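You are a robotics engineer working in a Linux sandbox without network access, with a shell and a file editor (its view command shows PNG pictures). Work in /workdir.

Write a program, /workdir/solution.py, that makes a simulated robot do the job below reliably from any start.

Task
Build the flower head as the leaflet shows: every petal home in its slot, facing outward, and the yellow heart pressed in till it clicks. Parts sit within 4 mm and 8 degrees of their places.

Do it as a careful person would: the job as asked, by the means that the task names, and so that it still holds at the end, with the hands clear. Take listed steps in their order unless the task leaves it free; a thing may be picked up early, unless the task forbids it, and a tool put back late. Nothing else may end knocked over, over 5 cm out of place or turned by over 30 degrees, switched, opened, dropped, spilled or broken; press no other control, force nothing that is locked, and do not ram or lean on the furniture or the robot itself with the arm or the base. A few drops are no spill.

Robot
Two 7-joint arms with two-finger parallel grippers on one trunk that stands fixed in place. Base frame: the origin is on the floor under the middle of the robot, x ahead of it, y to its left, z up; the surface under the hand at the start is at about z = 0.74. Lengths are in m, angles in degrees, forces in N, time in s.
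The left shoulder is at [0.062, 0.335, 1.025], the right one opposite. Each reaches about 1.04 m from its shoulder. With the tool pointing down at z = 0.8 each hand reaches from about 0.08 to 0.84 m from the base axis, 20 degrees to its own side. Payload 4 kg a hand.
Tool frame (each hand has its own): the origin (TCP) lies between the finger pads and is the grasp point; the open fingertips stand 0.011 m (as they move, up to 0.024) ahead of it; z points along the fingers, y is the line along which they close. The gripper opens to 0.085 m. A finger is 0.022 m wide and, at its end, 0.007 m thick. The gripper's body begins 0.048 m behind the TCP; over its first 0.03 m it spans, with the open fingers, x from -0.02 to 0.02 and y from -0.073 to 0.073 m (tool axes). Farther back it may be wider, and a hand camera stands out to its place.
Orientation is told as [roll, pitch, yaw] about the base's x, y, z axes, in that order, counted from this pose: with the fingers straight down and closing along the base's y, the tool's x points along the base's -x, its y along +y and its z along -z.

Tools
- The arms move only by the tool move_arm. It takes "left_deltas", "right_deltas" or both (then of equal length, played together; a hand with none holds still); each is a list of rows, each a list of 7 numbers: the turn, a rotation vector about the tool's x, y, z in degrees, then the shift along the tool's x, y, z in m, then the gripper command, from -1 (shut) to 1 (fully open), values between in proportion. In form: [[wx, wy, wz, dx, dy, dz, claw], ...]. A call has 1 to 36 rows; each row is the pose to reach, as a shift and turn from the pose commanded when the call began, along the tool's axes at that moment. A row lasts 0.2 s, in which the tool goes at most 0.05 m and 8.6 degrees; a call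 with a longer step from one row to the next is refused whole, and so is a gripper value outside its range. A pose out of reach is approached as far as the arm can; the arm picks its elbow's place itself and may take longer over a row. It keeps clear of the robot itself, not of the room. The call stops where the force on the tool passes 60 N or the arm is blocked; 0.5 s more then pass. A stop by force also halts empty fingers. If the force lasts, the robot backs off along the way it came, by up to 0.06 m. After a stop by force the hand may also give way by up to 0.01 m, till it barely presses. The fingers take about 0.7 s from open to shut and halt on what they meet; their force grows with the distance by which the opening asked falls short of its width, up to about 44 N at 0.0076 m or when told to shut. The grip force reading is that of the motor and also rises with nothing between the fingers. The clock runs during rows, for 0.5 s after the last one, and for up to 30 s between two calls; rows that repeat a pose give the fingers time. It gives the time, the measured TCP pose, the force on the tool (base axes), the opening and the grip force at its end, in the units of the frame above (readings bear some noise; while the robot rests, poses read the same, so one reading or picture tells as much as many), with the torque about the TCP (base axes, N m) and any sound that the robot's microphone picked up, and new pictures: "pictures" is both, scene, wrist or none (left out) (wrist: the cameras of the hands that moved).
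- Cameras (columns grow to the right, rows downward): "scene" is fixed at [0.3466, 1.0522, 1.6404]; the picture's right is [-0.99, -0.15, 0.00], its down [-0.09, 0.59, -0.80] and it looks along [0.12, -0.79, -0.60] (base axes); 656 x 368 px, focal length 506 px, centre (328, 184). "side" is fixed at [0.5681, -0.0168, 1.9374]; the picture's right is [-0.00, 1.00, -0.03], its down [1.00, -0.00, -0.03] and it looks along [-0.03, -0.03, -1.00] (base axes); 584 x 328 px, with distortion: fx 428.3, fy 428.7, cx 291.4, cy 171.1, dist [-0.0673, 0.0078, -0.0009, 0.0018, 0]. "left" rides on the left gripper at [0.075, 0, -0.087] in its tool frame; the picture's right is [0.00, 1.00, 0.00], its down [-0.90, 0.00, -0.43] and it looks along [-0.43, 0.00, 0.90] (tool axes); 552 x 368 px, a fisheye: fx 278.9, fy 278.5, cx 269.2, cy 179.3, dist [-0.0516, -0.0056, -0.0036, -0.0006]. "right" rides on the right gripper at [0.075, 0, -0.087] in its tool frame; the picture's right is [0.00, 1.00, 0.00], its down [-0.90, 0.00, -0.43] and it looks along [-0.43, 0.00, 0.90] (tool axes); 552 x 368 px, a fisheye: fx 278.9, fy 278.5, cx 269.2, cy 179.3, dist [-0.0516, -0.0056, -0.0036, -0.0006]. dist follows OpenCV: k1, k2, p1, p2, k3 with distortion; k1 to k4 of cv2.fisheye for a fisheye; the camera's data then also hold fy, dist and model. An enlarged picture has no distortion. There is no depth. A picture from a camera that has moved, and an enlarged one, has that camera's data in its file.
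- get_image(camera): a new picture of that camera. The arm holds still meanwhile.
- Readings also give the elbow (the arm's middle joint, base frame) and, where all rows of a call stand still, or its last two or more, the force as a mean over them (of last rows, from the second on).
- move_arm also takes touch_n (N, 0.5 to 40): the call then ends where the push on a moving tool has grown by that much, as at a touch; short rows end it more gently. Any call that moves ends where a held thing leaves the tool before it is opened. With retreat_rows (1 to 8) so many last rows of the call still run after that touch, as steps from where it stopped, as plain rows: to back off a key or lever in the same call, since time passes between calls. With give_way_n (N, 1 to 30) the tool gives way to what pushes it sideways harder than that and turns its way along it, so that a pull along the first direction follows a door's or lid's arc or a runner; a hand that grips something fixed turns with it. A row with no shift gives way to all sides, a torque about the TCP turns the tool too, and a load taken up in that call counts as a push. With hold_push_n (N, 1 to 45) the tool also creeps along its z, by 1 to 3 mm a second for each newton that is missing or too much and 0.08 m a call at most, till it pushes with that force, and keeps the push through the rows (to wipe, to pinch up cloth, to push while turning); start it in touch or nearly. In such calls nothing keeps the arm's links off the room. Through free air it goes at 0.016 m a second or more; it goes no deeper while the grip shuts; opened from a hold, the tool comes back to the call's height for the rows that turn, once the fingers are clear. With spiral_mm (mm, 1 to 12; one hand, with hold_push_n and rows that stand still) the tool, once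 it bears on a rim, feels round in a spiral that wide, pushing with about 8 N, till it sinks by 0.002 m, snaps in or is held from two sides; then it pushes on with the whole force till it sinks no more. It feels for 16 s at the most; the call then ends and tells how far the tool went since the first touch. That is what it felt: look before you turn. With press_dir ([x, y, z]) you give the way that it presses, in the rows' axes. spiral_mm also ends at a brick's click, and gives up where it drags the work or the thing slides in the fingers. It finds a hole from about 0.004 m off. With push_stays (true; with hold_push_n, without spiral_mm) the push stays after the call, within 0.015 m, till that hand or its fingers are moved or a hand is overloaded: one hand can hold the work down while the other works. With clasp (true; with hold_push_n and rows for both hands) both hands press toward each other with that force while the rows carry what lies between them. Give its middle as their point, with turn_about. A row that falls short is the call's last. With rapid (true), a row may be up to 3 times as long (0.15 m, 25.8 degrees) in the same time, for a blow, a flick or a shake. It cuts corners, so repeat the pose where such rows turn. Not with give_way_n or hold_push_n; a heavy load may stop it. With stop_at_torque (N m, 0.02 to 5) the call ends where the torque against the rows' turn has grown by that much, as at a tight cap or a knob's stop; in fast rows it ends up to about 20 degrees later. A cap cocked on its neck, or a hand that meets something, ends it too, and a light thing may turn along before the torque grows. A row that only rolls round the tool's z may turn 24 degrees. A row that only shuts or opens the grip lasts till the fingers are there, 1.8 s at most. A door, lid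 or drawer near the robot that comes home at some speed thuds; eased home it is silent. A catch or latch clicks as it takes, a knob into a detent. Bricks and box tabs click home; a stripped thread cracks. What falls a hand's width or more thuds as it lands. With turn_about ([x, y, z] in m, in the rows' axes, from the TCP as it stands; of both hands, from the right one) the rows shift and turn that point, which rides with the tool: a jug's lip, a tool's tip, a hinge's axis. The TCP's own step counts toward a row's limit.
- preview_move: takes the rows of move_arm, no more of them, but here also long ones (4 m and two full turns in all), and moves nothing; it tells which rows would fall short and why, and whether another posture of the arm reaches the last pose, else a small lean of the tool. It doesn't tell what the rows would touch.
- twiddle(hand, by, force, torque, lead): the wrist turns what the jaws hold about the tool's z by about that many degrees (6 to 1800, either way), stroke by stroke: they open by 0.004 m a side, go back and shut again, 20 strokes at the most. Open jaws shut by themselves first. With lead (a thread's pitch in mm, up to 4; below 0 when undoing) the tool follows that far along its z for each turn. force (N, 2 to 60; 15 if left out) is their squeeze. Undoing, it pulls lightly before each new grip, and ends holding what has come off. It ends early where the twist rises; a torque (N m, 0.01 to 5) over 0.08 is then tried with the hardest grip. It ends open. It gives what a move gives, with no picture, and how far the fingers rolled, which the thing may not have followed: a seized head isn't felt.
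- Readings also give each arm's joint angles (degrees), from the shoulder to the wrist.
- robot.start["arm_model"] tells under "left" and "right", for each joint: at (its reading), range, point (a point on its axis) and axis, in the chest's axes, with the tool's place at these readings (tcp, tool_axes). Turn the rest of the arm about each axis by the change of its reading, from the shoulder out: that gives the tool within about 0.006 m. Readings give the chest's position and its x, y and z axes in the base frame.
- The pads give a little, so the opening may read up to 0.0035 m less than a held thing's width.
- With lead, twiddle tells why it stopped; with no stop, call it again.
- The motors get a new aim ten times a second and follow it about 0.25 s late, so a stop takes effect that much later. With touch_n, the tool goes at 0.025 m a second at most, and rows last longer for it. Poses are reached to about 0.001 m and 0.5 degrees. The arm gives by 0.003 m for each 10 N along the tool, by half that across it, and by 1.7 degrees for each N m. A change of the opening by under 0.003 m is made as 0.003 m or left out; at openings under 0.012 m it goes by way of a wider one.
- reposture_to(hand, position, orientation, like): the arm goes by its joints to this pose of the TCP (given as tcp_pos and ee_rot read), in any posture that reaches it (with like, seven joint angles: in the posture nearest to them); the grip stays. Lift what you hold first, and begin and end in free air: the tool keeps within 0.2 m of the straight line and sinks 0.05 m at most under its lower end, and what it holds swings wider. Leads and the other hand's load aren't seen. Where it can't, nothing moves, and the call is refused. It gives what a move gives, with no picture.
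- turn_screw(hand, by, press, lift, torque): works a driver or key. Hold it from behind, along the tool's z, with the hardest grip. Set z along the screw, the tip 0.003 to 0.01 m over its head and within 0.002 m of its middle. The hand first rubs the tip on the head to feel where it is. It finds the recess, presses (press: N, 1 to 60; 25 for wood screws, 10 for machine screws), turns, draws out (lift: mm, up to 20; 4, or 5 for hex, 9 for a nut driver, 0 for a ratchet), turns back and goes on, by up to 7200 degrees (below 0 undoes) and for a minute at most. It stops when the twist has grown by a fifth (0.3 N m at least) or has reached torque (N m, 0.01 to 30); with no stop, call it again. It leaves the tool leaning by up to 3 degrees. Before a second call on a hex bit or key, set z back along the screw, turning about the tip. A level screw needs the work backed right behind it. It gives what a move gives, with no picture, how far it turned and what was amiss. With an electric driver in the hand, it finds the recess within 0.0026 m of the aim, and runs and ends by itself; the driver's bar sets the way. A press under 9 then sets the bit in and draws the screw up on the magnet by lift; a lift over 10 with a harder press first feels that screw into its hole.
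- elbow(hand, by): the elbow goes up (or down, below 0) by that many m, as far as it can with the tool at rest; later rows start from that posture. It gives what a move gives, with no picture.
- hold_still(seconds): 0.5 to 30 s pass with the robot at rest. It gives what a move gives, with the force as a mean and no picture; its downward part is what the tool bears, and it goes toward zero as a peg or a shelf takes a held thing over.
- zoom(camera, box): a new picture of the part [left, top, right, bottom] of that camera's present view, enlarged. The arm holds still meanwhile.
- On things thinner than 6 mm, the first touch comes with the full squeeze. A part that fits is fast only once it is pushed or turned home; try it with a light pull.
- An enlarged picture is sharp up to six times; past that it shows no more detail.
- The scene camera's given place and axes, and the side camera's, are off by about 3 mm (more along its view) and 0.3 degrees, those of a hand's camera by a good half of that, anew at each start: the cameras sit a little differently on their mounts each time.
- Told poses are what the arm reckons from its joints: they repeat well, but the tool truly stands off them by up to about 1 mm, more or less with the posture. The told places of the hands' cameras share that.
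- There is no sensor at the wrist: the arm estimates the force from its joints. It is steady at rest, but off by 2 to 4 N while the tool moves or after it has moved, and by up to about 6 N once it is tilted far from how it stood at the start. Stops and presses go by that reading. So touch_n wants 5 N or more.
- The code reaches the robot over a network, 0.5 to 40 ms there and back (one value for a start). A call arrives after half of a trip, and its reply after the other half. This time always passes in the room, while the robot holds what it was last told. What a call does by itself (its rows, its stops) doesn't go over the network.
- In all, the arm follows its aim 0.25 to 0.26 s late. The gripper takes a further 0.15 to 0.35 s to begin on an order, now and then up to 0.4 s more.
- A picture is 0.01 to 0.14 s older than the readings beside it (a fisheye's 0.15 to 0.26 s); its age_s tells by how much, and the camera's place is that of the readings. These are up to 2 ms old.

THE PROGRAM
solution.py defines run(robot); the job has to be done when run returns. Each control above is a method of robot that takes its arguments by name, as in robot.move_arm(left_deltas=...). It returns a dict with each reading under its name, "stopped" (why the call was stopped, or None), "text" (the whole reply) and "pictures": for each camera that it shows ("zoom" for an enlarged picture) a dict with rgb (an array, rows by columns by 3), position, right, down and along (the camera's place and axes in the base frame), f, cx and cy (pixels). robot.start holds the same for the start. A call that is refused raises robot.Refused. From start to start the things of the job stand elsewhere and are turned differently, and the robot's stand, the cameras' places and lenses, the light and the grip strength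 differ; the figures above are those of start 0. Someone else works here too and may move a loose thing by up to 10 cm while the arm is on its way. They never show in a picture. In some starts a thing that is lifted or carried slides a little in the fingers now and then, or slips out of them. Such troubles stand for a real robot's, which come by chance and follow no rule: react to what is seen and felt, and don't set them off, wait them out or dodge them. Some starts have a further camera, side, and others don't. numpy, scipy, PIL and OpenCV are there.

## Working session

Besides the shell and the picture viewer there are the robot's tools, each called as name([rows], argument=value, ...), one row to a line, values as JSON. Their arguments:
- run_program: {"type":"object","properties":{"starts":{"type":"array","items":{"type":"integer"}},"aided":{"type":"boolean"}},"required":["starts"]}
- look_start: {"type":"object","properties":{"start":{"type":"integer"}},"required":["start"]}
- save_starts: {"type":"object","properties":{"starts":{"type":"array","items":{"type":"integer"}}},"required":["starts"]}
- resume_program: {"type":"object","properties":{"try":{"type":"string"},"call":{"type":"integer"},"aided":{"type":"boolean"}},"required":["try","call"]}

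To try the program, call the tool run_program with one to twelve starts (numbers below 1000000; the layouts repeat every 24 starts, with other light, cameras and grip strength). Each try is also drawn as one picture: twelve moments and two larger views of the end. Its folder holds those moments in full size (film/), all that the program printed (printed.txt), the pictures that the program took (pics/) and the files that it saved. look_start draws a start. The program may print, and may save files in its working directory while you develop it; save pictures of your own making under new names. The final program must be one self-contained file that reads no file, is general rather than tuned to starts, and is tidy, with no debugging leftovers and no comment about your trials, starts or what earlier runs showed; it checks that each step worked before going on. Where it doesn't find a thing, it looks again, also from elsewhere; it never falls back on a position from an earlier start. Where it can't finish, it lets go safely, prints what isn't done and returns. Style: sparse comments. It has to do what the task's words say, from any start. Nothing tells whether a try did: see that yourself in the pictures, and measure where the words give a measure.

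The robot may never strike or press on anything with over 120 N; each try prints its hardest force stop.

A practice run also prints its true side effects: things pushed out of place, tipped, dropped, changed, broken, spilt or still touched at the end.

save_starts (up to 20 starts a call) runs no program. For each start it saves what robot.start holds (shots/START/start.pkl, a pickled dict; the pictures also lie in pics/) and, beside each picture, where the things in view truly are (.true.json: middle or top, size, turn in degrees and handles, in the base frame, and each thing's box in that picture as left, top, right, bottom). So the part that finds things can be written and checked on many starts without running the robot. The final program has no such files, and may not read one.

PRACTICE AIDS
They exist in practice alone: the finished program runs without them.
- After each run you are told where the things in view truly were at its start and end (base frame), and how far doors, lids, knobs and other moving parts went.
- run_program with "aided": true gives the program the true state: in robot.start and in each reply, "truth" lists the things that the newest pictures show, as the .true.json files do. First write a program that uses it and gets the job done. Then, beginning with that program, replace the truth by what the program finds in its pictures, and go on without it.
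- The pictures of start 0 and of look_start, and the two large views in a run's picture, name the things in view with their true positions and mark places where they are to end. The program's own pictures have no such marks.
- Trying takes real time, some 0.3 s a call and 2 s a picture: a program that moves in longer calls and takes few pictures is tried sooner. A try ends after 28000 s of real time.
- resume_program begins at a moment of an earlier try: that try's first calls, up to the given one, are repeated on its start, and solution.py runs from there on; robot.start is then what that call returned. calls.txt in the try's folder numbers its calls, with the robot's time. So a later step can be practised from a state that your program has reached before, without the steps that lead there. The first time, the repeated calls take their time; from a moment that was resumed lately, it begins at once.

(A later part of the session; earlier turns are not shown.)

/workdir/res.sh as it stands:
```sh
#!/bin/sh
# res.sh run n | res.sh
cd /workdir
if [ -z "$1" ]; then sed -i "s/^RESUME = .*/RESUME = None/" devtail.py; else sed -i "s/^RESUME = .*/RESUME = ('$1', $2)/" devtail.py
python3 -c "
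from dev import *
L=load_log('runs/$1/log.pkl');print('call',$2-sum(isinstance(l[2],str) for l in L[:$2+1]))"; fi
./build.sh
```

View /workdir/v/a.png

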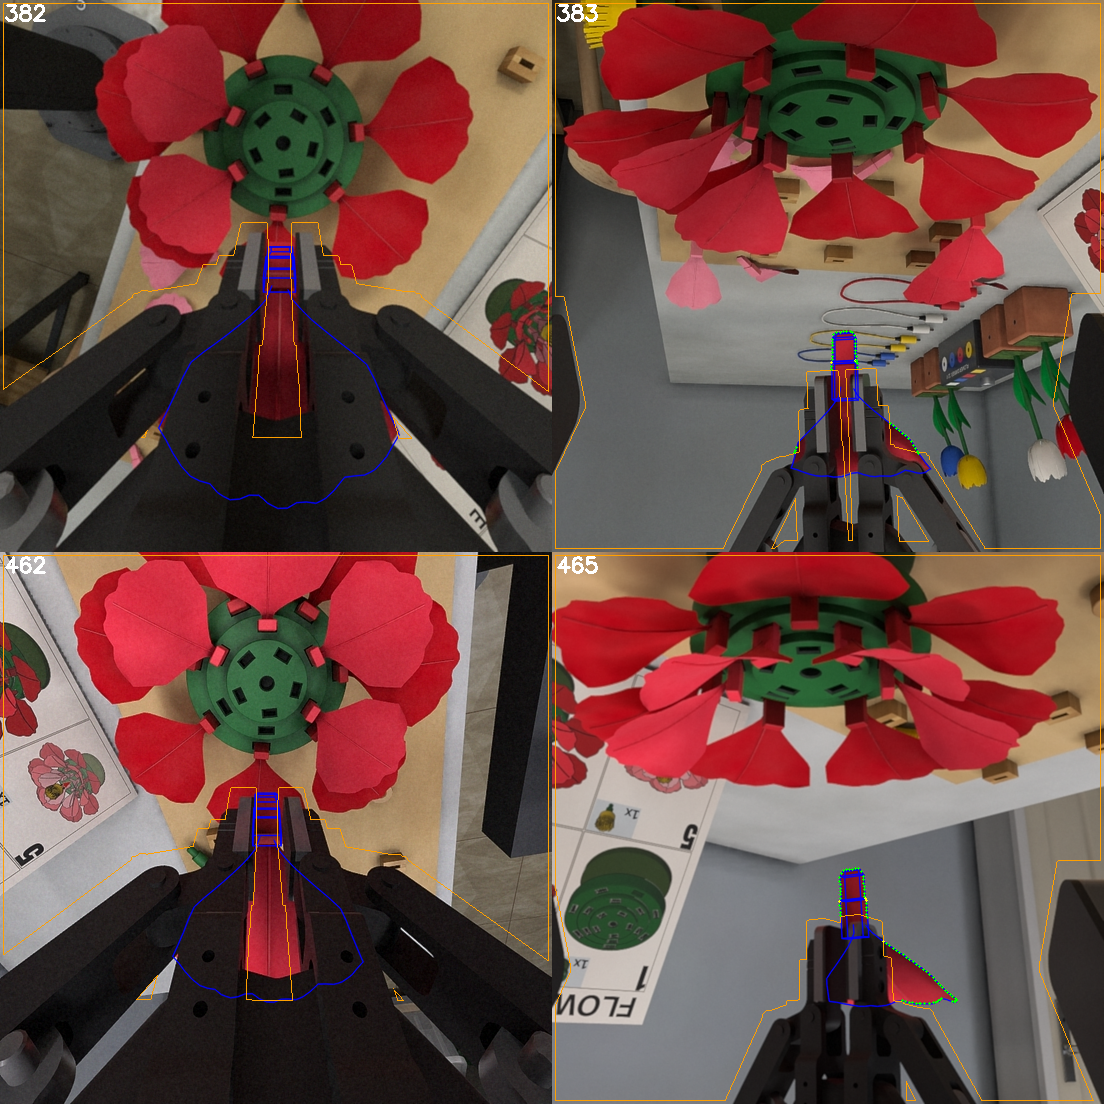

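```bash
cd /workdir && wc -l src/*.py && cat build.sh && cat src/g_job.py
```

```text
   287 src/a_shapes.py
   300 src/b_vision.py
   435 src/c_world.py
   172 src/d_arms.py
   455 src/e_plans.py
   180 src/f_rig.py
   470 src/g_job.py
  2299 total
#!/bin/sh
cd /workdir && cat src/*.py > core.py && if [ "$1" = final ]; then cp core.py solution.py; else cat core.py devtail.py > solution.py; fi
python3 -m py_compile solution.py
# ---------------------------------------------------------------- the job

OUTLOOKS = ((-0.10, 0.08, 35), (0.03, 0.12, 38), (0.06, 0.36, 32), (-0.04, 0.48, 28),
            (-0.17, 0.42, 30), (-0.17, 0.22, 32))  # from the board's middle, and the lean
ENTRY, SHOW_HEIGHTS = 0.021, (0.13, 0.105, HOVER)
SLIDES = ((0, 0), (6, 2), (3, 12), (3, -12),  # of a held part: mm down, degrees about the pads
          *product([1], (28, -28, 44, -44, 60, -60, 76)))
TOUCH_N, PRESS_N, CLICK_N = 7, 14, (17, 25, 34)
HOME_MM, HOME_DEGREES = 3, 6.5


class Stuck(Exception):
    """There is no way left to go on."""


class Job(Rig):
    def __init__(self, robot):
        super().__init__(robot)
        self.surveys = self.setbacks = self.doubts = self.tries = self.misses = 0
        self.stale, self.calibrated, self.direct = True, False, True
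        self.checked, self.failures = 0, []

    def planner(self, bold=False):
        return Planner(self.world, self.arms, self.failures, bold)

    def nearest_arm(self):
        return min(self.arms, key=lambda arm: norm(arm.tool[:3, 3] - self.world.hub.middle))

    def pictures(self, arm, poses, points=None, patient=True):
        """Views from those of the poses that the hand can get to."""
        views = []
        for pose in poses:
            with suppress(Setback):
                self.travel(arm, pose, patient=patient, opening=OPEN)
                views.append(self.look(arm, points))
        return views

    def close_ups(self, arm, thing, count=3):
        """Views of a thing from different sides."""
        spread = 0.08 if thing.kind == HUB else 0.05
        points = np.concatenate([thing.cloud + spread * way for way in (*np.eye(3), *-np.eye(3))])
        views = []
        for hand, bearing in product((arm, self.partner(arm)), (0, 90, 180, 135, 45, -60)):
            if len(views) < count:
                pose = facing(thing.middle, (bearing + 9 * self.setbacks) * hand.side, 58, 0.32, 22)
                views += self.pictures(hand, [pose], points)
        return views

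    def survey_views(self):
        """Pictures from over the whole table, from a little elsewhere each time."""
        views, n = [], self.surveys
        self.surveys += 1
        if not n:
            views = [self.view(arm, arm.lens) for arm in self.arms]
        board = find_board(views) if views else self.world.board
        middle = (np.mean(AREA_X), 0) if board is None else board[:2, 3]
        for arm in self.arms:
            self.park(self.partner(arm))
            views += self.pictures(arm, [
                upright(middle[0] + x + 0.02 * np.sin(2 * n),
                        middle[1] + (y + 0.04 * np.sin(3 * n)) * arm.side, 1.06, lean,
                        20 * np.sin(1.3 * n)) for x, y, lean in OUTLOOKS])
        return views

    def calibrate(self, views):
        """Finds from the hub how each hand's camera sits on its mount."""
        hub = self.world.hub
        for arm in self.arms[::-1]:
            own = [view for view in views if view.mount is arm.mount and view.sees(hub.middle)]
            poses = [facing(hub.middle, 165 * arm.side, 76, 0.27, 12, spin * arm.side)
                     for spin in (75, 170, 265)]
            own += self.pictures(arm, poses, hub.cloud)
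            self.world.fit_hub(own, mount=arm.mount)
        self.calibrated = True

    def survey(self):
        world, views = self.world, self.survey_views()
        if world.hub is None:
            world.board = find_board(views)
        if world.board is None:
            raise Setback("the board isn't in sight")
        if world.leaflet is None:
            world.leaflet = find_leaflet(views, world.board)
        world.hide_leaflet(views)
        if not (world.hub and world.fit_hub(best_views(views, world.hub.middle))
                or world.find_hub(views)):
            raise Setback("the hub isn't in sight")
        if not self.calibrated:
            self.calibrate(views)
        self.follow_up(world.find_parts(views))
        world.find_clutter(views, 0.03 * min(self.setbacks, 4))
        self.stale = bool(world.missing()) and self.surveys == 1

    def follow_up(self, unexplained):
        """Takes a closer look at a few places where a missing part may lie."""
        visited = []
        for place, kinds in unexplained:
            kinds = [kind for kind in kinds if kind in self.world.missing()]
            known = [*visited, *(part.middle for part in self.world.loose)]
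            if kinds and len(visited) < 3 and all(norm(place - other) > 0.03 for other in known):
                visited.append(place)
                arm = min(self.arms, key=lambda each: norm(each.shoulder - place))
                self.look_for(arm, Thing(kinds[0], shift(*place - SHAPES[kinds[0]].middle)), kinds)

    def look_for(self, arm, guess, kinds):
        """Lists the loose part that close-ups show about there; None if they show none."""
        world, views = self.world, self.close_ups(arm, guess)
        world.hide_leaflet(views)
        found = world.identify(views, guess.middle, kinds, world.things)
        if found:
            world.loose.append(found)
        return found

    def fetch(self, kind):
        plan = self.planner().next_plan(kind)
        if plan is None and self.doubts > 1:
            plan = self.planner(bold=True).next_plan(kind)
        if plan is None:
            self.doubts += 1
            if self.doubts > 4:
                raise Stuck(f"no {NAMES[kind]} that can be taken is in sight")
            raise Setback(f"no {NAMES[kind]} to take")
        self.failures.append(plan)
        plan.way_out = self.planner().way_inland(plan)
        way_in = self.approach(plan)
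        if plan.push is not None:
            return self.push(plan)
        self.pick(plan, way_in)
        self.failures.pop()
        self.direct, self.tries, self.doubts = plan.direct, 0, 0

    def approach(self, plan):
        """Brings the hand close to the part and measures its pose anew from there."""
        arm, part, grip, world = plan.arm, plan.part, plan.grip, self.world
        way_in = [moved(plan.tool, step) for step in plan.way_in]
        shifts = waypoints(plan.way_in) @ plan.tool[:3, :3]
        roomy = gaps(plan.tool, OPEN, self.planner().cloud(None), shifts).min() > 0.006
        self.travel(arm, way_in[0], plan.tool, moved(plan.tool, plan.way_out[-1]),
                    opening=OPEN if roomy else max(0.06, plan.opening))
        self.glide(arm, *way_in[1:], rest=1)
        seen = replace(part)
        score = world.fit_part(seen, [self.look(arm, part.cloud)], world.others(part),
                               (6, 4, 3, 2, 1, 1), (4, 4, 1, 3, 3, 4))
        turned = apart(seen.pose, part.pose)[1]
        if score > 0.45 and norm(seen.middle - part.middle) < 0.009 and turned < 25:
            part.pose = seen.pose
        elif self.planner().setbacks(arm, part, grip) < 5:
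            self.glide(arm, *way_in[1::-1])
            raise Setback(f"the {NAMES[part.kind]} isn't where it was")
        return way_in

    def push(self, plan):
        arm, tool = plan.arm, plan.tool
        self.world.attempts["pushes"] += 1
        self.stale = True
        self.fingers(arm, 0)
        self.trim(arm, backed(tool, 0.04))
        self.move(arm, tool, step=0.005, touch_n=TOUCH_N)
        self.move(arm, moved(arm.aim, plan.push), step=0.004, touch_n=TOUCH_N)
        clear = moved(arm.aim, -0.004 * unit(plan.push))
        away = backed(clear, LOOK_BACK)
        self.glide(arm, clear, away, at_least(away, CARRY_Z), step=0.02)

    def pick(self, plan, way_in):
        arm, part, grip, tool = plan.arm, plan.part, plan.grip, plan.tool
        self.fingers(arm, plan.opening)
        self.trim(arm, backed(tool, 0.04))
        touched = self.move(arm, tool, step=0.005, touch_n=TOUCH_N + 2)
        if not touched or apart(arm.tool, tool)[0] < 4 * MM:
            self.fingers(arm, grip.width - 2 * MM if part.sunk and grip.skew else 0)
        slack = HOLDS[grip.hold][1]
        if not -slack < (arm.width - grip.width) / MM < slack + grip.skew / 7:
            self.fingers(arm, plan.opening)
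            self.move(arm, *way_in[::-1])
            raise Setback(f"the {NAMES[part.kind]} wasn't gripped")
        self.world.loose.remove(part)
        arm.held, arm.grip = part, grip.fixed(grip.settled @ plan.offset)
        part.sunk, start = False, arm.aim
        self.move(arm, moved(start, plan.way_out[0]), step=0.006)
        arm.opening = 0
        self.glide(arm, *(moved(start, step) for step in plan.way_out[1:]), step=0.02)

    def posts(self, arm, goal):
        """Places from which the other hand sees what this one holds, best those from its side."""
        watcher, part = self.partner(arm), arm.held
        target = np.r_[self.world.hub.middle[:2], round(part.pose[2, 3], 2)]
        lowered = arm.body(arm.nearest(goal, arm.joints))
        found = []
        for elevation, bearing in product((12, 26), (100, 135, 65)):
            post = facing(target, bearing * watcher.side, elevation, 0.35, 36)
            joints = watcher.reach(post)[1]
            if joints is not None and ball_gap(watcher.body(joints), lowered) > 0.025:
                sight = unit(part.pose[:3, 3] - (post @ CAMERA)[:3, 3])
                end_on = abs(sight @ part.pose[:3, 0]) * (part.kind < HEART)
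                moves = apart(post, watcher.aim)[0] > 0.02
                found.append((end_on ** 2 + elevation / 25 + 0.3 * moves, post))
        posts = [post for _, post in sorted(found, key=lambda entry: entry[0])]
        first = self.misses % 3
        return posts[first:] + posts[:first]

    def watch(self, arm, goal):
        """A view by the other hand of the held part and the hub under it."""
        watcher = self.partner(arm)
        points = np.r_[arm.held.cloud + 0.01 * UP, self.world.hub.middle + circle(0.06, 0)]
        for post in self.posts(arm, goal):
            if apart(post, watcher.aim)[0] < 0.02 and watcher.opening == OPEN:
                return self.look(watcher, points)
            for view in self.pictures(watcher, [post], points, patient=False):
                return view
        return None

    def register(self, view, part):
        """Brings the other hand's view in line with the hub; tells how far it may be off (mm)."""
        pose, match = self.world.match_hub([view], [part], (2, 2, 2, 0.05, 0.05, 0.3), (3, 2, 1, 1),
                                           slop=0.01)
        if match.support < 0.6 or match.count < 25:
            return 1.5
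        view.told = moved(view.told, self.world.hub.pose[:3, 3] - pose[:3, 3])
        return 0.4

    def look_down(self, arm, index):
        """A view of the held part and the hub, whose place it corrects; None if that has gone."""
        part, world = arm.held, self.world
        part.pose = arm.tool @ inv(arm.grip.settled)
        around = [apply(world.seat_pose(*slot), circle(0.035, 0, 8))
                  for slot in ((part.kind, index), (HEART, 0))]
        view = self.look(arm, np.concatenate([part.cloud, *around]))
        return view if world.fit_hub([view], [part]) else None

    def find_hub_again(self, arm):
        """Looks about for the hub without putting the held part down."""
        world, watcher = self.world, self.partner(arm)
        views = [self.look(arm), *self.pictures(watcher, [
            facing(world.hub.middle, bearing * watcher.side, 42, 0.42, 25)
            for bearing in (135, 100, 65)], patient=False)]
        world.hide_leaflet(views)
        for view in views:
            view.clear &= 1 - grow(view.draw(arm.held), 2)
        before = world.hub.pose
        if not (world.fit_hub(views) or world.find_hub(views)):
            raise Setback("the hub isn't in sight")
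        distance, angle = apart(before, world.hub.pose)
        if distance > 5 * MM or angle > 4:
            raise Setback("the hub has been moved")

    def inspect(self, arm, index, goal):
        """Measures the hub's place and how the part sits in the fingers; False if it can't."""
        part, own = arm.held, self.look_down(arm, index)
        if own is None:
            self.find_hub_again(arm)
            own = self.look(arm, part.cloud)
        side = self.watch(arm, goal)
        views, slop = ([own, side], (0.3, self.register(side, part))) if side else ([own], 0.3)
        best, best_support = None, 0.65 - 0.05 * self.misses
        leeway = (5, 2, 5, 12, 15, 12) if part.kind == HEART else (5, 0.3, 5, 0.7, 15, 0.7)
        pads = hold_frame(part.kind, arm.grip.hold)
        for slide, pitch in SLIDES:
            if best_support > (0.93 if abs(pitch) < 20 else 0.75):
                break
            pose = raised(part.pose, -slide * MM) @ pads @ turn("y", pitch) @ inv(pads)
            seen = replace(part, held=True, pose=pose)
            match = fit(seen, views, self.world.things, leeway, (8, 6, 4, 3, 2, 1, 1),
                        arm.tool[:3, :3], slop)
            if match.support > best_support and match.count > 20:
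                best, best_support = seen, match.support + 0.03
        if best:
            arm.grip = arm.grip.fixed(inv(best.pose) @ arm.tool)
        return best is not None or self.misses > 5

    def seat_tool(self, arm, index, spin):
        return self.world.seat_pose(arm.held.kind, index) @ turn("z", spin) @ arm.grip.settled

    def choose_seat(self, arm):
        _, index, spin = self.planner().best_seat(arm, arm.held, arm.grip, np.zeros(1))
        return None if index is None else (index, spin)

    def deliver(self, arm):
        world, kind = self.world, arm.held.kind
        self.tries += 1
        if self.tries > 9 or self.misses > 12:
            raise Stuck(f"a {NAMES[kind]} won't go in")
        choice = self.direct and self.tries < 5 and self.choose_seat(arm)
        if not choice:
            return self.lay_down(arm)
        slot = kind, choice[0]
        world.attempts[slot] += 1
        if not self.try_seat(arm, *choice):
            self.misses += 1
            return None
        world.seated[slot] = world.seated_part(*slot)
        self.let_go(arm)
        view = self.look(arm, np.r_[world.seated[slot].cloud, world.hub.middle + circle(0.04, 0)])
        self.confirm(arm, [slot], [view])
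        self.setbacks = self.misses = 0

    def try_seat(self, arm, index, spin):
        tool = self.seat_tool(arm, index, spin)
        height = next((h for h in SHOW_HEIGHTS if arm.reach(raised(tool, h), tool)[0] < 5), HOVER)
        self.travel(arm, raised(tool, height), tool)
        if not self.inspect(arm, index, tool):
            self.direct = self.tries < 2
            return False
        planned, tool, planner = tool, self.seat_tool(arm, index, spin), self.planner()
        if apart(planned, tool)[1] > 20 or planner.placing_costs(
                arm, arm.grip, tool @ inv(arm.grip.settled), planner.cloud(None))[0] == np.inf:
            return False
        self.glide(arm, raised(tool, height - 0.02), raised(tool, ENTRY), step=0.025, rest=1)
        near = self.look_down(arm, index)
        if (near or self.misses) and self.insert(arm, index, spin):
            return True
        self.glide(arm, raised(arm.aim, 0.02), raised(arm.aim, 0.05), step=0.01)
        return False

    def insert(self, arm, index, spin):
        """Feels the tang into its slot and pushes it home; False where it doesn't go."""
        tool = self.seat_tool(arm, index, spin)

        def height():
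            return arm.tool[2, 3] - tool[2, 3]

        self.clicked = False
        self.trim(arm, raised(tool, ENTRY - 0.002))
        self.move(arm, raised(tool, 0.005), step=0.002, touch_n=TOUCH_N)
        if height() > 0.011 and self.misses > 2:
            self.move(arm, arm.aim, rest=2, hold_push_n=9, spiral_mm=3,
                      press_dir=(-tool[2, :3]).tolist())
        if height() > 0.011:
            return False
        if arm.held.kind == HEART:
            self.press_till_click(arm)
            return True
        self.press(arm, PRESS_N)
        return abs(height()) < 0.0035

    def press(self, arm, force):
        self.move(arm, raised(arm.aim, -0.008 - force * 0.8 * MM), step=0.002, touch_n=force)

    def press_till_click(self, arm):
        for force in CLICK_N:
            if not self.clicked:
                self.press(arm, force)

    def press_from_above(self):
        """Pushes on the heart's top with shut fingers."""
        self.world.attempts["presses"] += 1
        self.checked = HEART
        arm, (x, y, z) = self.nearest_arm(), self.world.seated[HEART, 0].cloud.T
        tool = upright(x.mean(), y.mean(), z.max() + FINGERTIP + 0.012)
        self.travel(arm, raised(tool, 0.03), tool)
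        self.fingers(arm, 0)
        self.move(arm, raised(tool, -0.015), step=0.003, touch_n=TOUCH_N)
        self.press_till_click(arm)
        self.glide(arm, raised(tool, 0.05), step=0.02)

    def is_home(self, slot, views):
        world, thing = self.world, self.world.seated[slot]
        seen, play = replace(thing), 1 if thing.kind == HEART else 5
        score = world.fit_part(seen, views, world.others(thing), (4, 3, 2, 1),
                               (3, 3, 3, play, play, 4))
        distance, angle = apart(seen.pose, thing.pose)
        return (score > 0.35 and distance < HOME_MM * MM
                and (angle < HOME_DEGREES or thing.kind == HEART))

    def confirm(self, arm, slots, views):
        """Checks that these seats are filled, with a closer look where that is in doubt."""
        world = self.world
        world.fit_hub(views)
        for slot in slots:
            if not self.is_home(slot, views):
                closer = self.close_ups(arm, world.seated[slot])
                if not (world.fit_hub(closer) or self.is_home(slot, closer)):
                    world.find_hub(closer)
                if not self.is_home(slot, closer):
                    del world.seated[slot]
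                    self.checked = min(self.checked, slot[0])
                    raise Setback(f"a {NAMES[slot[0]]} isn't home")

    def check_rings(self, count):
        """Looks the flower over once a ring is full."""
        arm = self.nearest_arm()
        self.confirm(arm, list(self.world.seated), self.close_ups(arm, self.world.hub))
        self.checked = count

    def let_go(self, arm):
        arm.held, gripped = None, arm.width
        for extra in (0, 3.5, 7, 11):  # petals on both sides can keep the fingers from parting
            self.fingers(arm, max(arm.grip.release, gripped + 3.5 * MM) + extra * MM)
            if arm.width > gripped + 2 * MM:
                break
        away = backed(arm.aim, arm.grip.retreat)
        self.glide(arm, away, raised(away, 0.06), step=0.015)
        self.fingers(arm, OPEN)

    def lay_down(self, arm):
        part, world = arm.held, self.world
        _, pose, rest = self.planner().best_spot(arm, part, arm.grip, np.zeros(1))
        if pose is None:
            raise Setback(f"no room to lay the {NAMES[part.kind]} down")
        tool = pose @ arm.grip.settled
        world.attempts[area(rest)] += 1
        self.travel(arm, raised(tool, HOVER), tool)
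        world.attempts[area(rest)] -= 1
        self.glide(arm, raised(tool, 0.02), step=0.02)
        self.move(arm, tool, step=0.003, touch_n=TOUCH_N)
        self.let_go(arm)
        part.pose = rest
        found = self.look_for(arm, part, [part.kind])
        if found is None or found.pose[2, :3] @ rest[2, :3] < 0.8:
            world.attempts[slant(pose)] += 2
        if found is None:
            raise Setback(f"the {NAMES[part.kind]} isn't where it was laid")
        found.cleared = True

    def step(self):
        """Does the next thing that is due; False once the flower is whole."""
        holder = next((arm for arm in self.arms if arm.held), None)
        due = next((kind for kind in range(len(RINGS)) if self.world.free_seats(kind)), len(RINGS))
        if holder:
            self.deliver(holder)
        elif self.stale:
            self.survey()
        elif self.checked < due:
            self.check_rings(due)
        elif due < len(RINGS):
            self.fetch(due)
        elif not self.clicked and self.world.attempts["presses"] < 2:
            self.press_from_above()
        else:
            return False
        return True

    def work(self):
        for _ in range(200):
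            try:
                if not self.step():
                    return
            except (Setback, self.robot.Refused, ValueError) as setback:
                print(f"Setback: {setback}.")
                self.setbacks += 1
                self.stale |= not isinstance(setback, NoWay) or self.setbacks % 3 == 0
                if self.setbacks > 10:
                    raise Stuck("too many setbacks in a row") from setback
        raise Stuck("too many steps")

    def withdraw(self):
        """Puts down what is still held and takes the hands out of the way."""
        for arm in self.arms:
            with suppress(Setback, self.robot.Refused):
                if arm.held:
                    self.lay_down(arm)
            with suppress(Setback, self.robot.Refused):
                if arm.held:
                    self.move(arm, raised(arm.aim, BOARD_Z - arm.aim[2, 3]), step=0.005, touch_n=5)
                    self.let_go(arm)
        for arm in self.arms * 2:
            with suppress(Setback, self.robot.Refused):
                self.park(arm)


def run(robot):
    job = Job(robot)
    try:
        job.work()
        print("The flower head is built." if job.clicked else
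              "All parts are in, but the heart wasn't heard to click.")
    except Exception as reason:
        missing = {NAMES[kind]: len(job.world.free_seats(kind)) for kind in range(len(RINGS))}
        print(f"Not finished: {reason}. Seats still empty: {missing}.")
    finally:
        job.withdraw()
```

```bash
cd /workdir && ./res.sh && diff -r v/src_058 src; awk 'length>100' src/*.py; tail -5 solution.py; ls runs | tail -3; df -h /workdir | tail -1; free -m
```

```text
diff -r v/src_058/c_world.py src/c_world.py
428a429
>         solid &= (self.off_board(space) > 0) | (space[..., 2] < BOARD_Z + 0.12)
    except Exception:
        _print(traceback.format_exc())
    _print("cpu", round(time.process_time()), "calls", rec.n, "refused", rec.refused)
_wrap("follow_up", lambda s, u: print("unexplained", [(p * 1000).round() for p, k in u][:5], "missing", s.world.missing()))
_wrap("look_for", None, lambda s, r, n, arm, guess, kinds: guess.pose[2, 2] == 1 and print("look_for", guess.middle * 1000, r and (r.kind, r.middle * 1000)))
058_start92
058_start93
058_start94
/dev/vda        252G   17G   65G  21% /
               total        used        free      shared  buff/cache   available
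Mem:            3984         417        3099          13         733        3566
Swap:              0           0           0
```

run_program(starts=[89,95,96,97,98,99,100,101,103])

```text
start 89: the program ran to its end; ended at 2063 s after 959 calls; force stops 0; side effects: none; picture: runs/059_start89/film.png
truly, at the start (base frame, m): flower hub middle [0.565, -0.041, 0.792], turned 56.0 degrees; large flower petal middle [0.444, 0.407, 0.774], turned -90.0 degrees; large flower petal middle [0.557, 0.407, 0.774], turned -90.0 degrees; large flower petal middle [0.67, 0.407, 0.774], turned -90.0 degrees; large flower petal middle [0.445, 0.313, 0.774], turned -90.0 degrees; large flower petal middle [0.558, 0.313, 0.774], turned -90.0 degrees; large flower petal middle [0.671, 0.313, 0.774], turned -90.0 degrees; large flower petal middle [0.671, 0.219, 0.774], turned -90.0 degrees; medium flower petal middle [0.584, -0.185, 0.783], turned -90.0 degrees; medium flower petal middle [0.584, -0.274, 0.783], turned -90.0 degrees; medium flower petal middle [0.584, -0.363, 0.783], turned -90.0 degrees; medium flower petal middle [0.684, -0.184, 0.783], turned -90.0 degrees; medium flower petal middle [0.818, -0.226, 0.742], turned 11.0 degrees; medium flower petal middle [0.684, -0.362, 0.783], turned -90.0 degrees; small flower petal middle [0.497, -0.187, 0.79], turned -90.0 degrees; small flower petal middle [0.437, -0.121, 0.751], turned 43.0 degrees
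truly, at the end (base frame, m): flower hub middle [0.563, -0.043, 0.792], turned 57.0 degrees; large flower petal middle [0.512, 0.04, 0.833], turned 121.0 degrees; large flower petal middle [0.493, -0.11, 0.833], turned -136.0 degrees; large flower petal middle [0.572, -0.139, 0.833], turned -85.0 degrees; large flower petal middle [0.596, 0.048, 0.833], turned 70.0 degrees; large flower petal middle [0.466, -0.031, 0.833], turned 173.0 degrees; large flower petal middle [0.655, -0.013, 0.833], turned 18.0 degrees; large flower petal middle [0.644, -0.096, 0.833], turned -33.0 degrees; medium flower petal middle [0.596, -0.108, 0.849], turned -63.0 degrees; medium flower petal middle [0.522, -0.104, 0.849], turned -123.0 degrees; medium flower petal middle [0.489, -0.039, 0.849], turned 177.0 degrees; medium flower petal middle [0.529, 0.023, 0.849], turned 117.0 degrees; medium flower petal middle [0.603, 0.019, 0.849], turned 57.0 degrees; medium flower petal middle [0.636, -0.047, 0.849], turned -3.0 degrees; small flower petal middle [0.55, -0.088, 0.861], turned -105.0 degrees; small flower petal middle [0.546, 0.001, 0.861], turned 111.0 degrees
[777] Setback: the small petal wasn't gripped.
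[957] The flower head is built.
cpu 188 calls 959 refused 3

start 95: the program ran to its end; ended at 1502 s after 731 calls; force stops 0; side effects: none; picture: runs/059_start95/film.png
truly, at the start (base frame, m): flower hub middle [0.571, 0.072, 0.792], turned -90.0 degrees; large flower petal middle [0.413, 0.564, 0.744], turned 34.0 degrees; large flower petal middle [0.552, 0.453, 0.774], turned -90.0 degrees; large flower petal middle [0.665, 0.453, 0.774], turned -90.0 degrees; large flower petal middle [0.438, 0.359, 0.774], turned -90.0 degrees; large flower petal middle [0.551, 0.359, 0.774], turned -90.0 degrees; large flower petal middle [0.664, 0.359, 0.774], turned -90.0 degrees; large flower petal middle [0.791, 0.393, 0.744], turned 118.0 degrees; medium flower petal middle [0.576, -0.139, 0.783], turned -90.0 degrees; medium flower petal middle [0.576, -0.228, 0.783], turned -90.0 degrees; medium flower petal middle [0.576, -0.317, 0.783], turned -90.0 degrees; medium flower petal middle [0.676, -0.139, 0.783], turned -90.0 degrees; medium flower petal middle [0.676, -0.228, 0.783], turned -90.0 degrees; medium flower petal middle [0.676, -0.317, 0.783], turned -90.0 degrees; small flower petal middle [0.419, -0.177, 0.757], turned -88.0 degrees; small flower petal middle [0.427, 0.098, 0.751], turned 54.0 degrees
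truly, at the end (base frame, m): flower hub middle [0.566, 0.075, 0.792], turned -90.0 degrees; large flower petal middle [0.587, 0.17, 0.833], turned 78.0 degrees; large flower petal middle [0.469, 0.074, 0.833], turned -180.0 degrees; large flower petal middle [0.654, 0.034, 0.833], turned -25.0 degrees; large flower petal middle [0.505, 0.15, 0.833], turned 129.0 degrees; large flower petal middle [0.588, -0.02, 0.833], turned -77.0 degrees; large flower petal middle [0.506, -0.002, 0.833], turned -128.0 degrees; large flower petal middle [0.653, 0.118, 0.833], turned 26.0 degrees; medium flower petal middle [0.567, 0.001, 0.849], turned -90.0 degrees; medium flower petal middle [0.503, 0.037, 0.849], turned -150.0 degrees; medium flower petal middle [0.502, 0.111, 0.849], turned 150.0 degrees; medium flower petal middle [0.63, 0.039, 0.849], turned -30.0 degrees; medium flower petal middle [0.565, 0.148, 0.849], turned 90.0 degrees; medium flower petal middle [0.629, 0.112, 0.849], turned 30.0 degrees; small flower petal middle [0.604, 0.048, 0.861], turned -36.0 degrees; small flower petal middle [0.551, 0.119, 0.861], turned 108.0 degrees
[729] The flower head is built.
cpu 89 calls 731 refused 0

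start 96: the program ran to its end; ended at 1814 s after 847 calls; force stops 0; side effects: none; picture: runs/059_start96/film.png
truly, at the start (base frame, m): flower hub middle [0.575, -0.05, 0.792], turned -90.0 degrees; large flower petal middle [0.441, 0.33, 0.774], turned -90.0 degrees; large flower petal middle [0.554, 0.33, 0.774], turned -90.0 degrees; large flower petal middle [0.723, 0.351, 0.749], turned -87.0 degrees; large flower petal middle [0.441, 0.236, 0.774], turned -90.0 degrees; large flower petal middle [0.554, 0.236, 0.774], turned -90.0 degrees; large flower petal middle [0.667, 0.236, 0.774], turned -90.0 degrees; large flower petal middle [0.668, 0.142, 0.774], turned -90.0 degrees; medium flower petal middle [0.58, -0.261, 0.783], turned -90.0 degrees; medium flower petal middle [0.58, -0.35, 0.783], turned -90.0 degrees; medium flower petal middle [0.58, -0.439, 0.783], turned -90.0 degrees; medium flower petal middle [0.68, -0.261, 0.783], turned -90.0 degrees; medium flower petal middle [0.68, -0.35, 0.783], turned -90.0 degrees; medium flower petal middle [0.68, -0.439, 0.783], turned -90.0 degrees; small flower petal middle [0.404, -0.045, 0.749], turned -163.0 degrees; small flower petal middle [0.493, -0.343, 0.79], turned -90.0 degrees
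truly, at the end (base frame, m): flower hub middle [0.57, -0.051, 0.792], turned -91.0 degrees; large flower petal middle [0.473, -0.05, 0.833], turned 179.0 degrees; large flower petal middle [0.658, -0.01, 0.833], turned 25.0 degrees; large flower petal middle [0.511, 0.025, 0.833], turned 128.0 degrees; large flower petal middle [0.593, 0.043, 0.833], turned 77.0 degrees; large flower petal middle [0.509, -0.127, 0.833], turned -129.0 degrees; large flower petal middle [0.591, -0.146, 0.833], turned -78.0 degrees; large flower petal middle [0.657, -0.094, 0.833], turned -26.0 degrees; medium flower petal middle [0.634, -0.088, 0.849], turned -31.0 degrees; medium flower petal middle [0.57, -0.125, 0.849], turned -91.0 degrees; medium flower petal middle [0.506, -0.087, 0.849], turned -151.0 degrees; medium flower petal middle [0.634, -0.015, 0.849], turned 29.0 degrees; medium flower petal middle [0.507, -0.014, 0.849], turned 149.0 degrees; medium flower petal middle [0.571, 0.022, 0.849], turned 89.0 degrees; small flower petal middle [0.555, -0.095, 0.861], turned -109.0 degrees; small flower petal middle [0.608, -0.024, 0.861], turned 35.0 degrees
[396] Setback: a part slipped out of the fingers.
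[569] Setback: a part slipped out of the fingers.
[845] The flower head is built.
cpu 139 calls 847 refused 1

start 97: the program ran to its end; ended at 1608 s after 753 calls; force stops 0; side effects: none; picture: runs/059_start97/film.png
truly, at the start (base frame, m): flower hub middle [0.468, 0.085, 0.792], turned -167.0 degrees; large flower petal middle [0.338, 0.51, 0.745], turned 5.0 degrees; large flower petal middle [0.46, 0.431, 0.774], turned -90.0 degrees; large flower petal middle [0.573, 0.431, 0.774], turned -90.0 degrees; large flower petal middle [0.347, 0.337, 0.774], turned -90.0 degrees; large flower petal middle [0.46, 0.337, 0.774], turned -90.0 degrees; large flower petal middle [0.573, 0.337, 0.774], turned -90.0 degrees; large flower petal middle [0.573, 0.243, 0.774], turned -90.0 degrees; medium flower petal middle [0.485, -0.161, 0.783], turned -90.0 degrees; medium flower petal middle [0.485, -0.25, 0.783], turned -90.0 degrees; medium flower petal middle [0.485, -0.339, 0.783], turned -90.0 degrees; medium flower petal middle [0.585, -0.161, 0.783], turned -90.0 degrees; medium flower petal middle [0.788, -0.277, 0.742], turned -32.0 degrees; medium flower petal middle [0.585, -0.339, 0.783], turned -90.0 degrees; small flower petal middle [0.275, -0.394, 0.747], turned -101.0 degrees; small flower petal middle [0.267, -0.122, 0.747], turned -119.0 degrees
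truly, at the end (base frame, m): flower hub middle [0.466, 0.085, 0.792], turned -165.0 degrees; large flower petal middle [0.441, 0.179, 0.833], turned 105.0 degrees; large flower petal middle [0.448, -0.01, 0.833], turned -101.0 degrees; large flower petal middle [0.377, 0.123, 0.833], turned 157.0 degrees; large flower petal middle [0.563, 0.089, 0.833], turned 2.0 degrees; large flower petal middle [0.524, 0.163, 0.833], turned 54.0 degrees; large flower petal middle [0.381, 0.039, 0.833], turned -152.0 degrees; large flower petal middle [0.53, 0.012, 0.833], turned -49.0 degrees; medium flower petal middle [0.518, 0.033, 0.849], turned -45.0 degrees; medium flower petal middle [0.448, 0.014, 0.849], turned -105.0 degrees; medium flower petal middle [0.396, 0.065, 0.849], turned -165.0 degrees; medium flower petal middle [0.414, 0.137, 0.849], turned 135.0 degrees; medium flower petal middle [0.485, 0.156, 0.849], turned 75.0 degrees; medium flower petal middle [0.537, 0.104, 0.849], turned 15.0 degrees; small flower petal middle [0.45, 0.042, 0.861], turned -111.0 degrees; small flower petal middle [0.502, 0.056, 0.861], turned -39.0 degrees
[751] The flower head is built.
cpu 105 calls 753 refused 0

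start 98: the program ran to its end; ended at 1329 s after 662 calls; force stops 0; side effects: none; picture: runs/059_start98/film.png
truly, at the start (base frame, m): flower hub middle [0.402, 0.077, 0.792], turned 55.0 degrees; large flower petal middle [0.347, 0.381, 0.774], turned -90.0 degrees; large flower petal middle [0.46, 0.381, 0.774], turned -90.0 degrees; large flower petal middle [0.573, 0.381, 0.774], turned -90.0 degrees; large flower petal middle [0.347, 0.287, 0.774], turned -90.0 degrees; large flower petal middle [0.46, 0.287, 0.774], turned -90.0 degrees; large flower petal middle [0.745, 0.291, 0.744], turned -8.0 degrees; large flower petal middle [0.573, 0.193, 0.774], turned -90.0 degrees; medium flower petal middle [0.485, -0.211, 0.783], turned -90.0 degrees; medium flower petal middle [0.311, -0.098, 0.747], turned -22.0 degrees; medium flower petal middle [0.485, -0.389, 0.783], turned -90.0 degrees; medium flower petal middle [0.585, -0.211, 0.783], turned -90.0 degrees; medium flower petal middle [0.585, -0.3, 0.783], turned -90.0 degrees; medium flower petal middle [0.585, -0.389, 0.783], turned -90.0 degrees; small flower petal middle [0.419, -0.134, 0.751], turned -163.0 degrees; small flower petal middle [0.278, -0.242, 0.747], turned 131.0 degrees
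truly, at the end (base frame, m): flower hub middle [0.4, 0.074, 0.792], turned 55.0 degrees; large flower petal middle [0.436, 0.164, 0.833], turned 68.0 degrees; large flower petal middle [0.352, 0.159, 0.833], turned 119.0 degrees; large flower petal middle [0.304, 0.089, 0.833], turned 171.0 degrees; large flower petal middle [0.493, 0.101, 0.833], turned 16.0 degrees; large flower petal middle [0.405, -0.023, 0.833], turned -86.0 degrees; large flower petal middle [0.328, 0.009, 0.833], turned -138.0 degrees; large flower petal middle [0.479, 0.018, 0.833], turned -35.0 degrees; medium flower petal middle [0.431, 0.007, 0.849], turned -65.0 degrees; medium flower petal middle [0.473, 0.068, 0.849], turned -5.0 degrees; medium flower petal middle [0.357, 0.014, 0.849], turned -125.0 degrees; medium flower petal middle [0.326, 0.08, 0.849], turned 175.0 degrees; medium flower petal middle [0.368, 0.14, 0.849], turned 115.0 degrees; medium flower petal middle [0.442, 0.134, 0.849], turned 55.0 degrees; small flower petal middle [0.353, 0.073, 0.861], turned -179.0 degrees; small flower petal middle [0.437, 0.102, 0.861], turned 37.0 degrees
[658] The flower head is built.
cpu 101 calls 662 refused 0

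start 99: the program ran to its end; ended at 1440 s after 715 calls; force stops 0; side effects: none; picture: runs/059_start99/film.png
truly, at the start (base frame, m): flower hub middle [0.594, 0.0, 0.792], turned 134.0 degrees; large flower petal middle [0.502, 0.409, 0.744], turned 171.0 degrees; large flower petal middle [0.66, 0.331, 0.774], turned -90.0 degrees; large flower petal middle [0.769, 0.379, 0.754], turned -149.0 degrees; large flower petal middle [0.547, 0.237, 0.774], turned -90.0 degrees; large flower petal middle [0.66, 0.237, 0.774], turned -90.0 degrees; large flower petal middle [0.773, 0.237, 0.774], turned -90.0 degrees; large flower petal middle [0.773, 0.143, 0.774], turned -90.0 degrees; medium flower petal middle [0.685, -0.26, 0.783], turned -90.0 degrees; medium flower petal middle [0.685, -0.349, 0.783], turned -90.0 degrees; medium flower petal middle [0.584, -0.548, 0.742], turned -96.0 degrees; medium flower petal middle [0.785, -0.26, 0.783], turned -90.0 degrees; medium flower petal middle [0.785, -0.349, 0.783], turned -90.0 degrees; medium flower petal middle [0.785, -0.438, 0.783], turned -90.0 degrees; small flower petal middle [0.598, -0.262, 0.79], turned -90.0 degrees; small flower petal middle [0.723, -0.495, 0.747], turned -32.0 degrees
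truly, at the end (base frame, m): flower hub middle [0.59, 0.0, 0.792], turned 135.0 degrees; large flower petal middle [0.641, -0.082, 0.833], turned -58.0 degrees; large flower petal middle [0.558, -0.091, 0.833], turned -110.0 degrees; large flower petal middle [0.508, 0.052, 0.833], turned 148.0 degrees; large flower petal middle [0.58, 0.097, 0.833], turned 96.0 degrees; large flower petal middle [0.498, -0.031, 0.833], turned -161.0 degrees; large flower petal middle [0.659, 0.069, 0.833], turned 45.0 degrees; large flower petal middle [0.686, -0.011, 0.833], turned -7.0 degrees; medium flower petal middle [0.642, -0.052, 0.849], turned -45.0 degrees; medium flower petal middle [0.519, -0.018, 0.849], turned -165.0 degrees; medium flower petal middle [0.571, -0.071, 0.849], turned -105.0 degrees; medium flower petal middle [0.538, 0.053, 0.849], turned 135.0 degrees; medium flower petal middle [0.61, 0.071, 0.849], turned 75.0 degrees; medium flower petal middle [0.661, 0.019, 0.849], turned 15.0 degrees; small flower petal middle [0.631, -0.021, 0.861], turned -27.0 degrees; small flower petal middle [0.544, -0.007, 0.861], turned -171.0 degrees
[713] The flower head is built.
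cpu 87 calls 715 refused 4

start 100: the program ran to its end; ended at 1578 s after 769 calls; force stops 0; side effects: none; picture: runs/059_start100/film.png
truly, at the start (base frame, m): flower hub middle [0.466, -0.062, 0.792], turned -131.0 degrees; large flower petal middle [0.481, 0.363, 0.758], turned -103.0 degrees; large flower petal middle [0.61, 0.331, 0.774], turned -90.0 degrees; large flower petal middle [0.723, 0.331, 0.774], turned -90.0 degrees; large flower petal middle [0.497, 0.237, 0.774], turned -90.0 degrees; large flower petal middle [0.61, 0.237, 0.774], turned -90.0 degrees; large flower petal middle [0.872, 0.264, 0.744], turned 57.0 degrees; large flower petal middle [0.723, 0.143, 0.774], turned -90.0 degrees; medium flower petal middle [0.635, -0.26, 0.783], turned -90.0 degrees; medium flower petal middle [0.635, -0.349, 0.783], turned -90.0 degrees; medium flower petal middle [0.635, -0.438, 0.783], turned -90.0 degrees; medium flower petal middle [0.735, -0.26, 0.783], turned -90.0 degrees; medium flower petal middle [0.735, -0.349, 0.783], turned -90.0 degrees; medium flower petal middle [0.735, -0.438, 0.783], turned -90.0 degrees; small flower petal middle [0.567, -0.279, 0.751], turned -26.0 degrees; small flower petal middle [0.634, -0.14, 0.751], turned 64.0 degrees
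truly, at the end (base frame, m): flower hub middle [0.462, -0.056, 0.792], turned -133.0 degrees; large flower petal middle [0.542, -0.002, 0.833], turned 34.0 degrees; large flower petal middle [0.366, -0.07, 0.833], turned -172.0 degrees; large flower petal middle [0.413, -0.14, 0.833], turned -120.0 degrees; large flower petal middle [0.47, 0.04, 0.833], turned 85.0 degrees; large flower petal middle [0.391, 0.01, 0.833], turned 137.0 degrees; large flower petal middle [0.497, -0.147, 0.833], turned -69.0 degrees; large flower petal middle [0.554, -0.085, 0.833], turned -17.0 degrees; medium flower petal middle [0.483, -0.127, 0.849], turned -73.0 degrees; medium flower petal middle [0.411, -0.11, 0.849], turned -133.0 degrees; medium flower petal middle [0.533, -0.073, 0.849], turned -13.0 degrees; medium flower petal middle [0.39, -0.04, 0.849], turned 167.0 degrees; medium flower petal middle [0.44, 0.014, 0.849], turned 107.0 degrees; medium flower petal middle [0.512, -0.003, 0.849], turned 47.0 degrees; small flower petal middle [0.481, -0.015, 0.861], turned 65.0 degrees; small flower petal middle [0.508, -0.062, 0.861], turned -7.0 degrees
[602] Setback: the left hand didn't arrive: out of reach.
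[765] The flower head is built.
cpu 134 calls 769 refused 3

start 101: the program ran to its end; ended at 1334 s after 640 calls; force stops 0; side effects: none; picture: runs/059_start101/film.png
truly, at the start (base frame, m): flower hub middle [0.482, 0.039, 0.792], turned -18.0 degrees; large flower petal middle [0.389, 0.379, 0.774], turned -91.0 degrees; large flower petal middle [0.502, 0.377, 0.774], turned -91.0 degrees; large flower petal middle [0.69, 0.406, 0.744], turned -62.0 degrees; large flower petal middle [0.387, 0.285, 0.774], turned -91.0 degrees; large flower petal middle [0.5, 0.283, 0.774], turned -91.0 degrees; large flower petal middle [0.613, 0.281, 0.774], turned -91.0 degrees; large flower petal middle [0.612, 0.187, 0.774], turned -91.0 degrees; medium flower petal middle [0.517, -0.215, 0.783], turned -91.0 degrees; medium flower petal middle [0.516, -0.304, 0.783], turned -91.0 degrees; medium flower petal middle [0.515, -0.393, 0.783], turned -91.0 degrees; medium flower petal middle [0.617, -0.216, 0.783], turned -91.0 degrees; medium flower petal middle [0.616, -0.305, 0.783], turned -91.0 degrees; medium flower petal middle [0.615, -0.394, 0.783], turned -91.0 degrees; small flower petal middle [0.347, -0.093, 0.749], turned -177.0 degrees; small flower petal middle [0.409, -0.485, 0.747], turned -95.0 degrees
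truly, at the end (base frame, m): flower hub middle [0.479, 0.033, 0.792], turned -17.0 degrees; large flower petal middle [0.576, 0.025, 0.833], turned -5.0 degrees; large flower petal middle [0.465, 0.129, 0.833], turned 98.0 degrees; large flower petal middle [0.389, -0.002, 0.833], turned -159.0 degrees; large flower petal middle [0.545, 0.104, 0.833], turned 47.0 degrees; large flower petal middle [0.395, 0.082, 0.833], turned 150.0 degrees; large flower petal middle [0.45, -0.059, 0.833], turned -107.0 degrees; large flower petal middle [0.533, -0.047, 0.833], turned -56.0 degrees; medium flower petal middle [0.549, 0.011, 0.849], turned -17.0 degrees; medium flower petal middle [0.495, -0.038, 0.849], turned -78.0 degrees; medium flower petal middle [0.425, -0.016, 0.849], turned -137.0 degrees; medium flower petal middle [0.409, 0.055, 0.849], turned 163.0 degrees; medium flower petal middle [0.463, 0.105, 0.849], turned 102.0 degrees; medium flower petal middle [0.533, 0.083, 0.849], turned 43.0 degrees; small flower petal middle [0.464, 0.077, 0.861], turned 109.0 degrees; small flower petal middle [0.433, 0.033, 0.861], turned -180.0 degrees
[638] The flower head is built.
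cpu 88 calls 640 refused 0

start 103: the program ran to its end; ended at 1727 s after 789 calls; force stops 0; side effects: none; picture: runs/059_start103/film.png
truly, at the start (base frame, m): flower hub middle [0.584, 0.031, 0.792], turned 29.0 degrees; large flower petal middle [0.419, 0.408, 0.75], turned -97.0 degrees; large flower petal middle [0.56, 0.381, 0.774], turned -90.0 degrees; large flower petal middle [0.673, 0.381, 0.774], turned -90.0 degrees; large flower petal middle [0.447, 0.287, 0.774], turned -90.0 degrees; large flower petal middle [0.56, 0.287, 0.774], turned -90.0 degrees; large flower petal middle [0.673, 0.287, 0.774], turned -90.0 degrees; large flower petal middle [0.673, 0.193, 0.774], turned -90.0 degrees; medium flower petal middle [0.585, -0.21, 0.783], turned -90.0 degrees; medium flower petal middle [0.585, -0.299, 0.783], turned -90.0 degrees; medium flower petal middle [0.585, -0.388, 0.783], turned -90.0 degrees; medium flower petal middle [0.685, -0.21, 0.783], turned -90.0 degrees; medium flower petal middle [0.685, -0.299, 0.783], turned -90.0 degrees; medium flower petal middle [0.685, -0.388, 0.783], turned -90.0 degrees; small flower petal middle [0.397, -0.185, 0.749], turned -80.0 degrees; small flower petal middle [0.532, -0.171, 0.759], turned -4.0 degrees
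truly, at the end (base frame, m): flower hub middle [0.582, 0.033, 0.792], turned 30.0 degrees; large flower petal middle [0.631, -0.052, 0.833], turned -60.0 degrees; large flower petal middle [0.576, 0.129, 0.833], turned 94.0 degrees; large flower petal middle [0.49, 0.005, 0.833], turned -163.0 degrees; large flower petal middle [0.654, 0.098, 0.833], turned 43.0 degrees; large flower petal middle [0.547, -0.058, 0.833], turned -112.0 degrees; large flower petal middle [0.503, 0.088, 0.833], turned 145.0 degrees; large flower petal middle [0.678, 0.018, 0.833], turned -9.0 degrees; medium flower petal middle [0.582, -0.041, 0.849], turned -90.0 degrees; medium flower petal middle [0.519, -0.004, 0.849], turned -150.0 degrees; medium flower petal middle [0.519, 0.07, 0.849], turned 150.0 degrees; medium flower petal middle [0.646, -0.004, 0.849], turned -30.0 degrees; medium flower petal middle [0.583, 0.106, 0.849], turned 90.0 degrees; medium flower petal middle [0.646, 0.069, 0.849], turned 30.0 degrees; small flower petal middle [0.628, 0.042, 0.861], turned 12.0 degrees; small flower petal middle [0.551, -0.002, 0.861], turned -132.0 degrees
[787] The flower head is built.
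cpu 128 calls 789 refused 1
```

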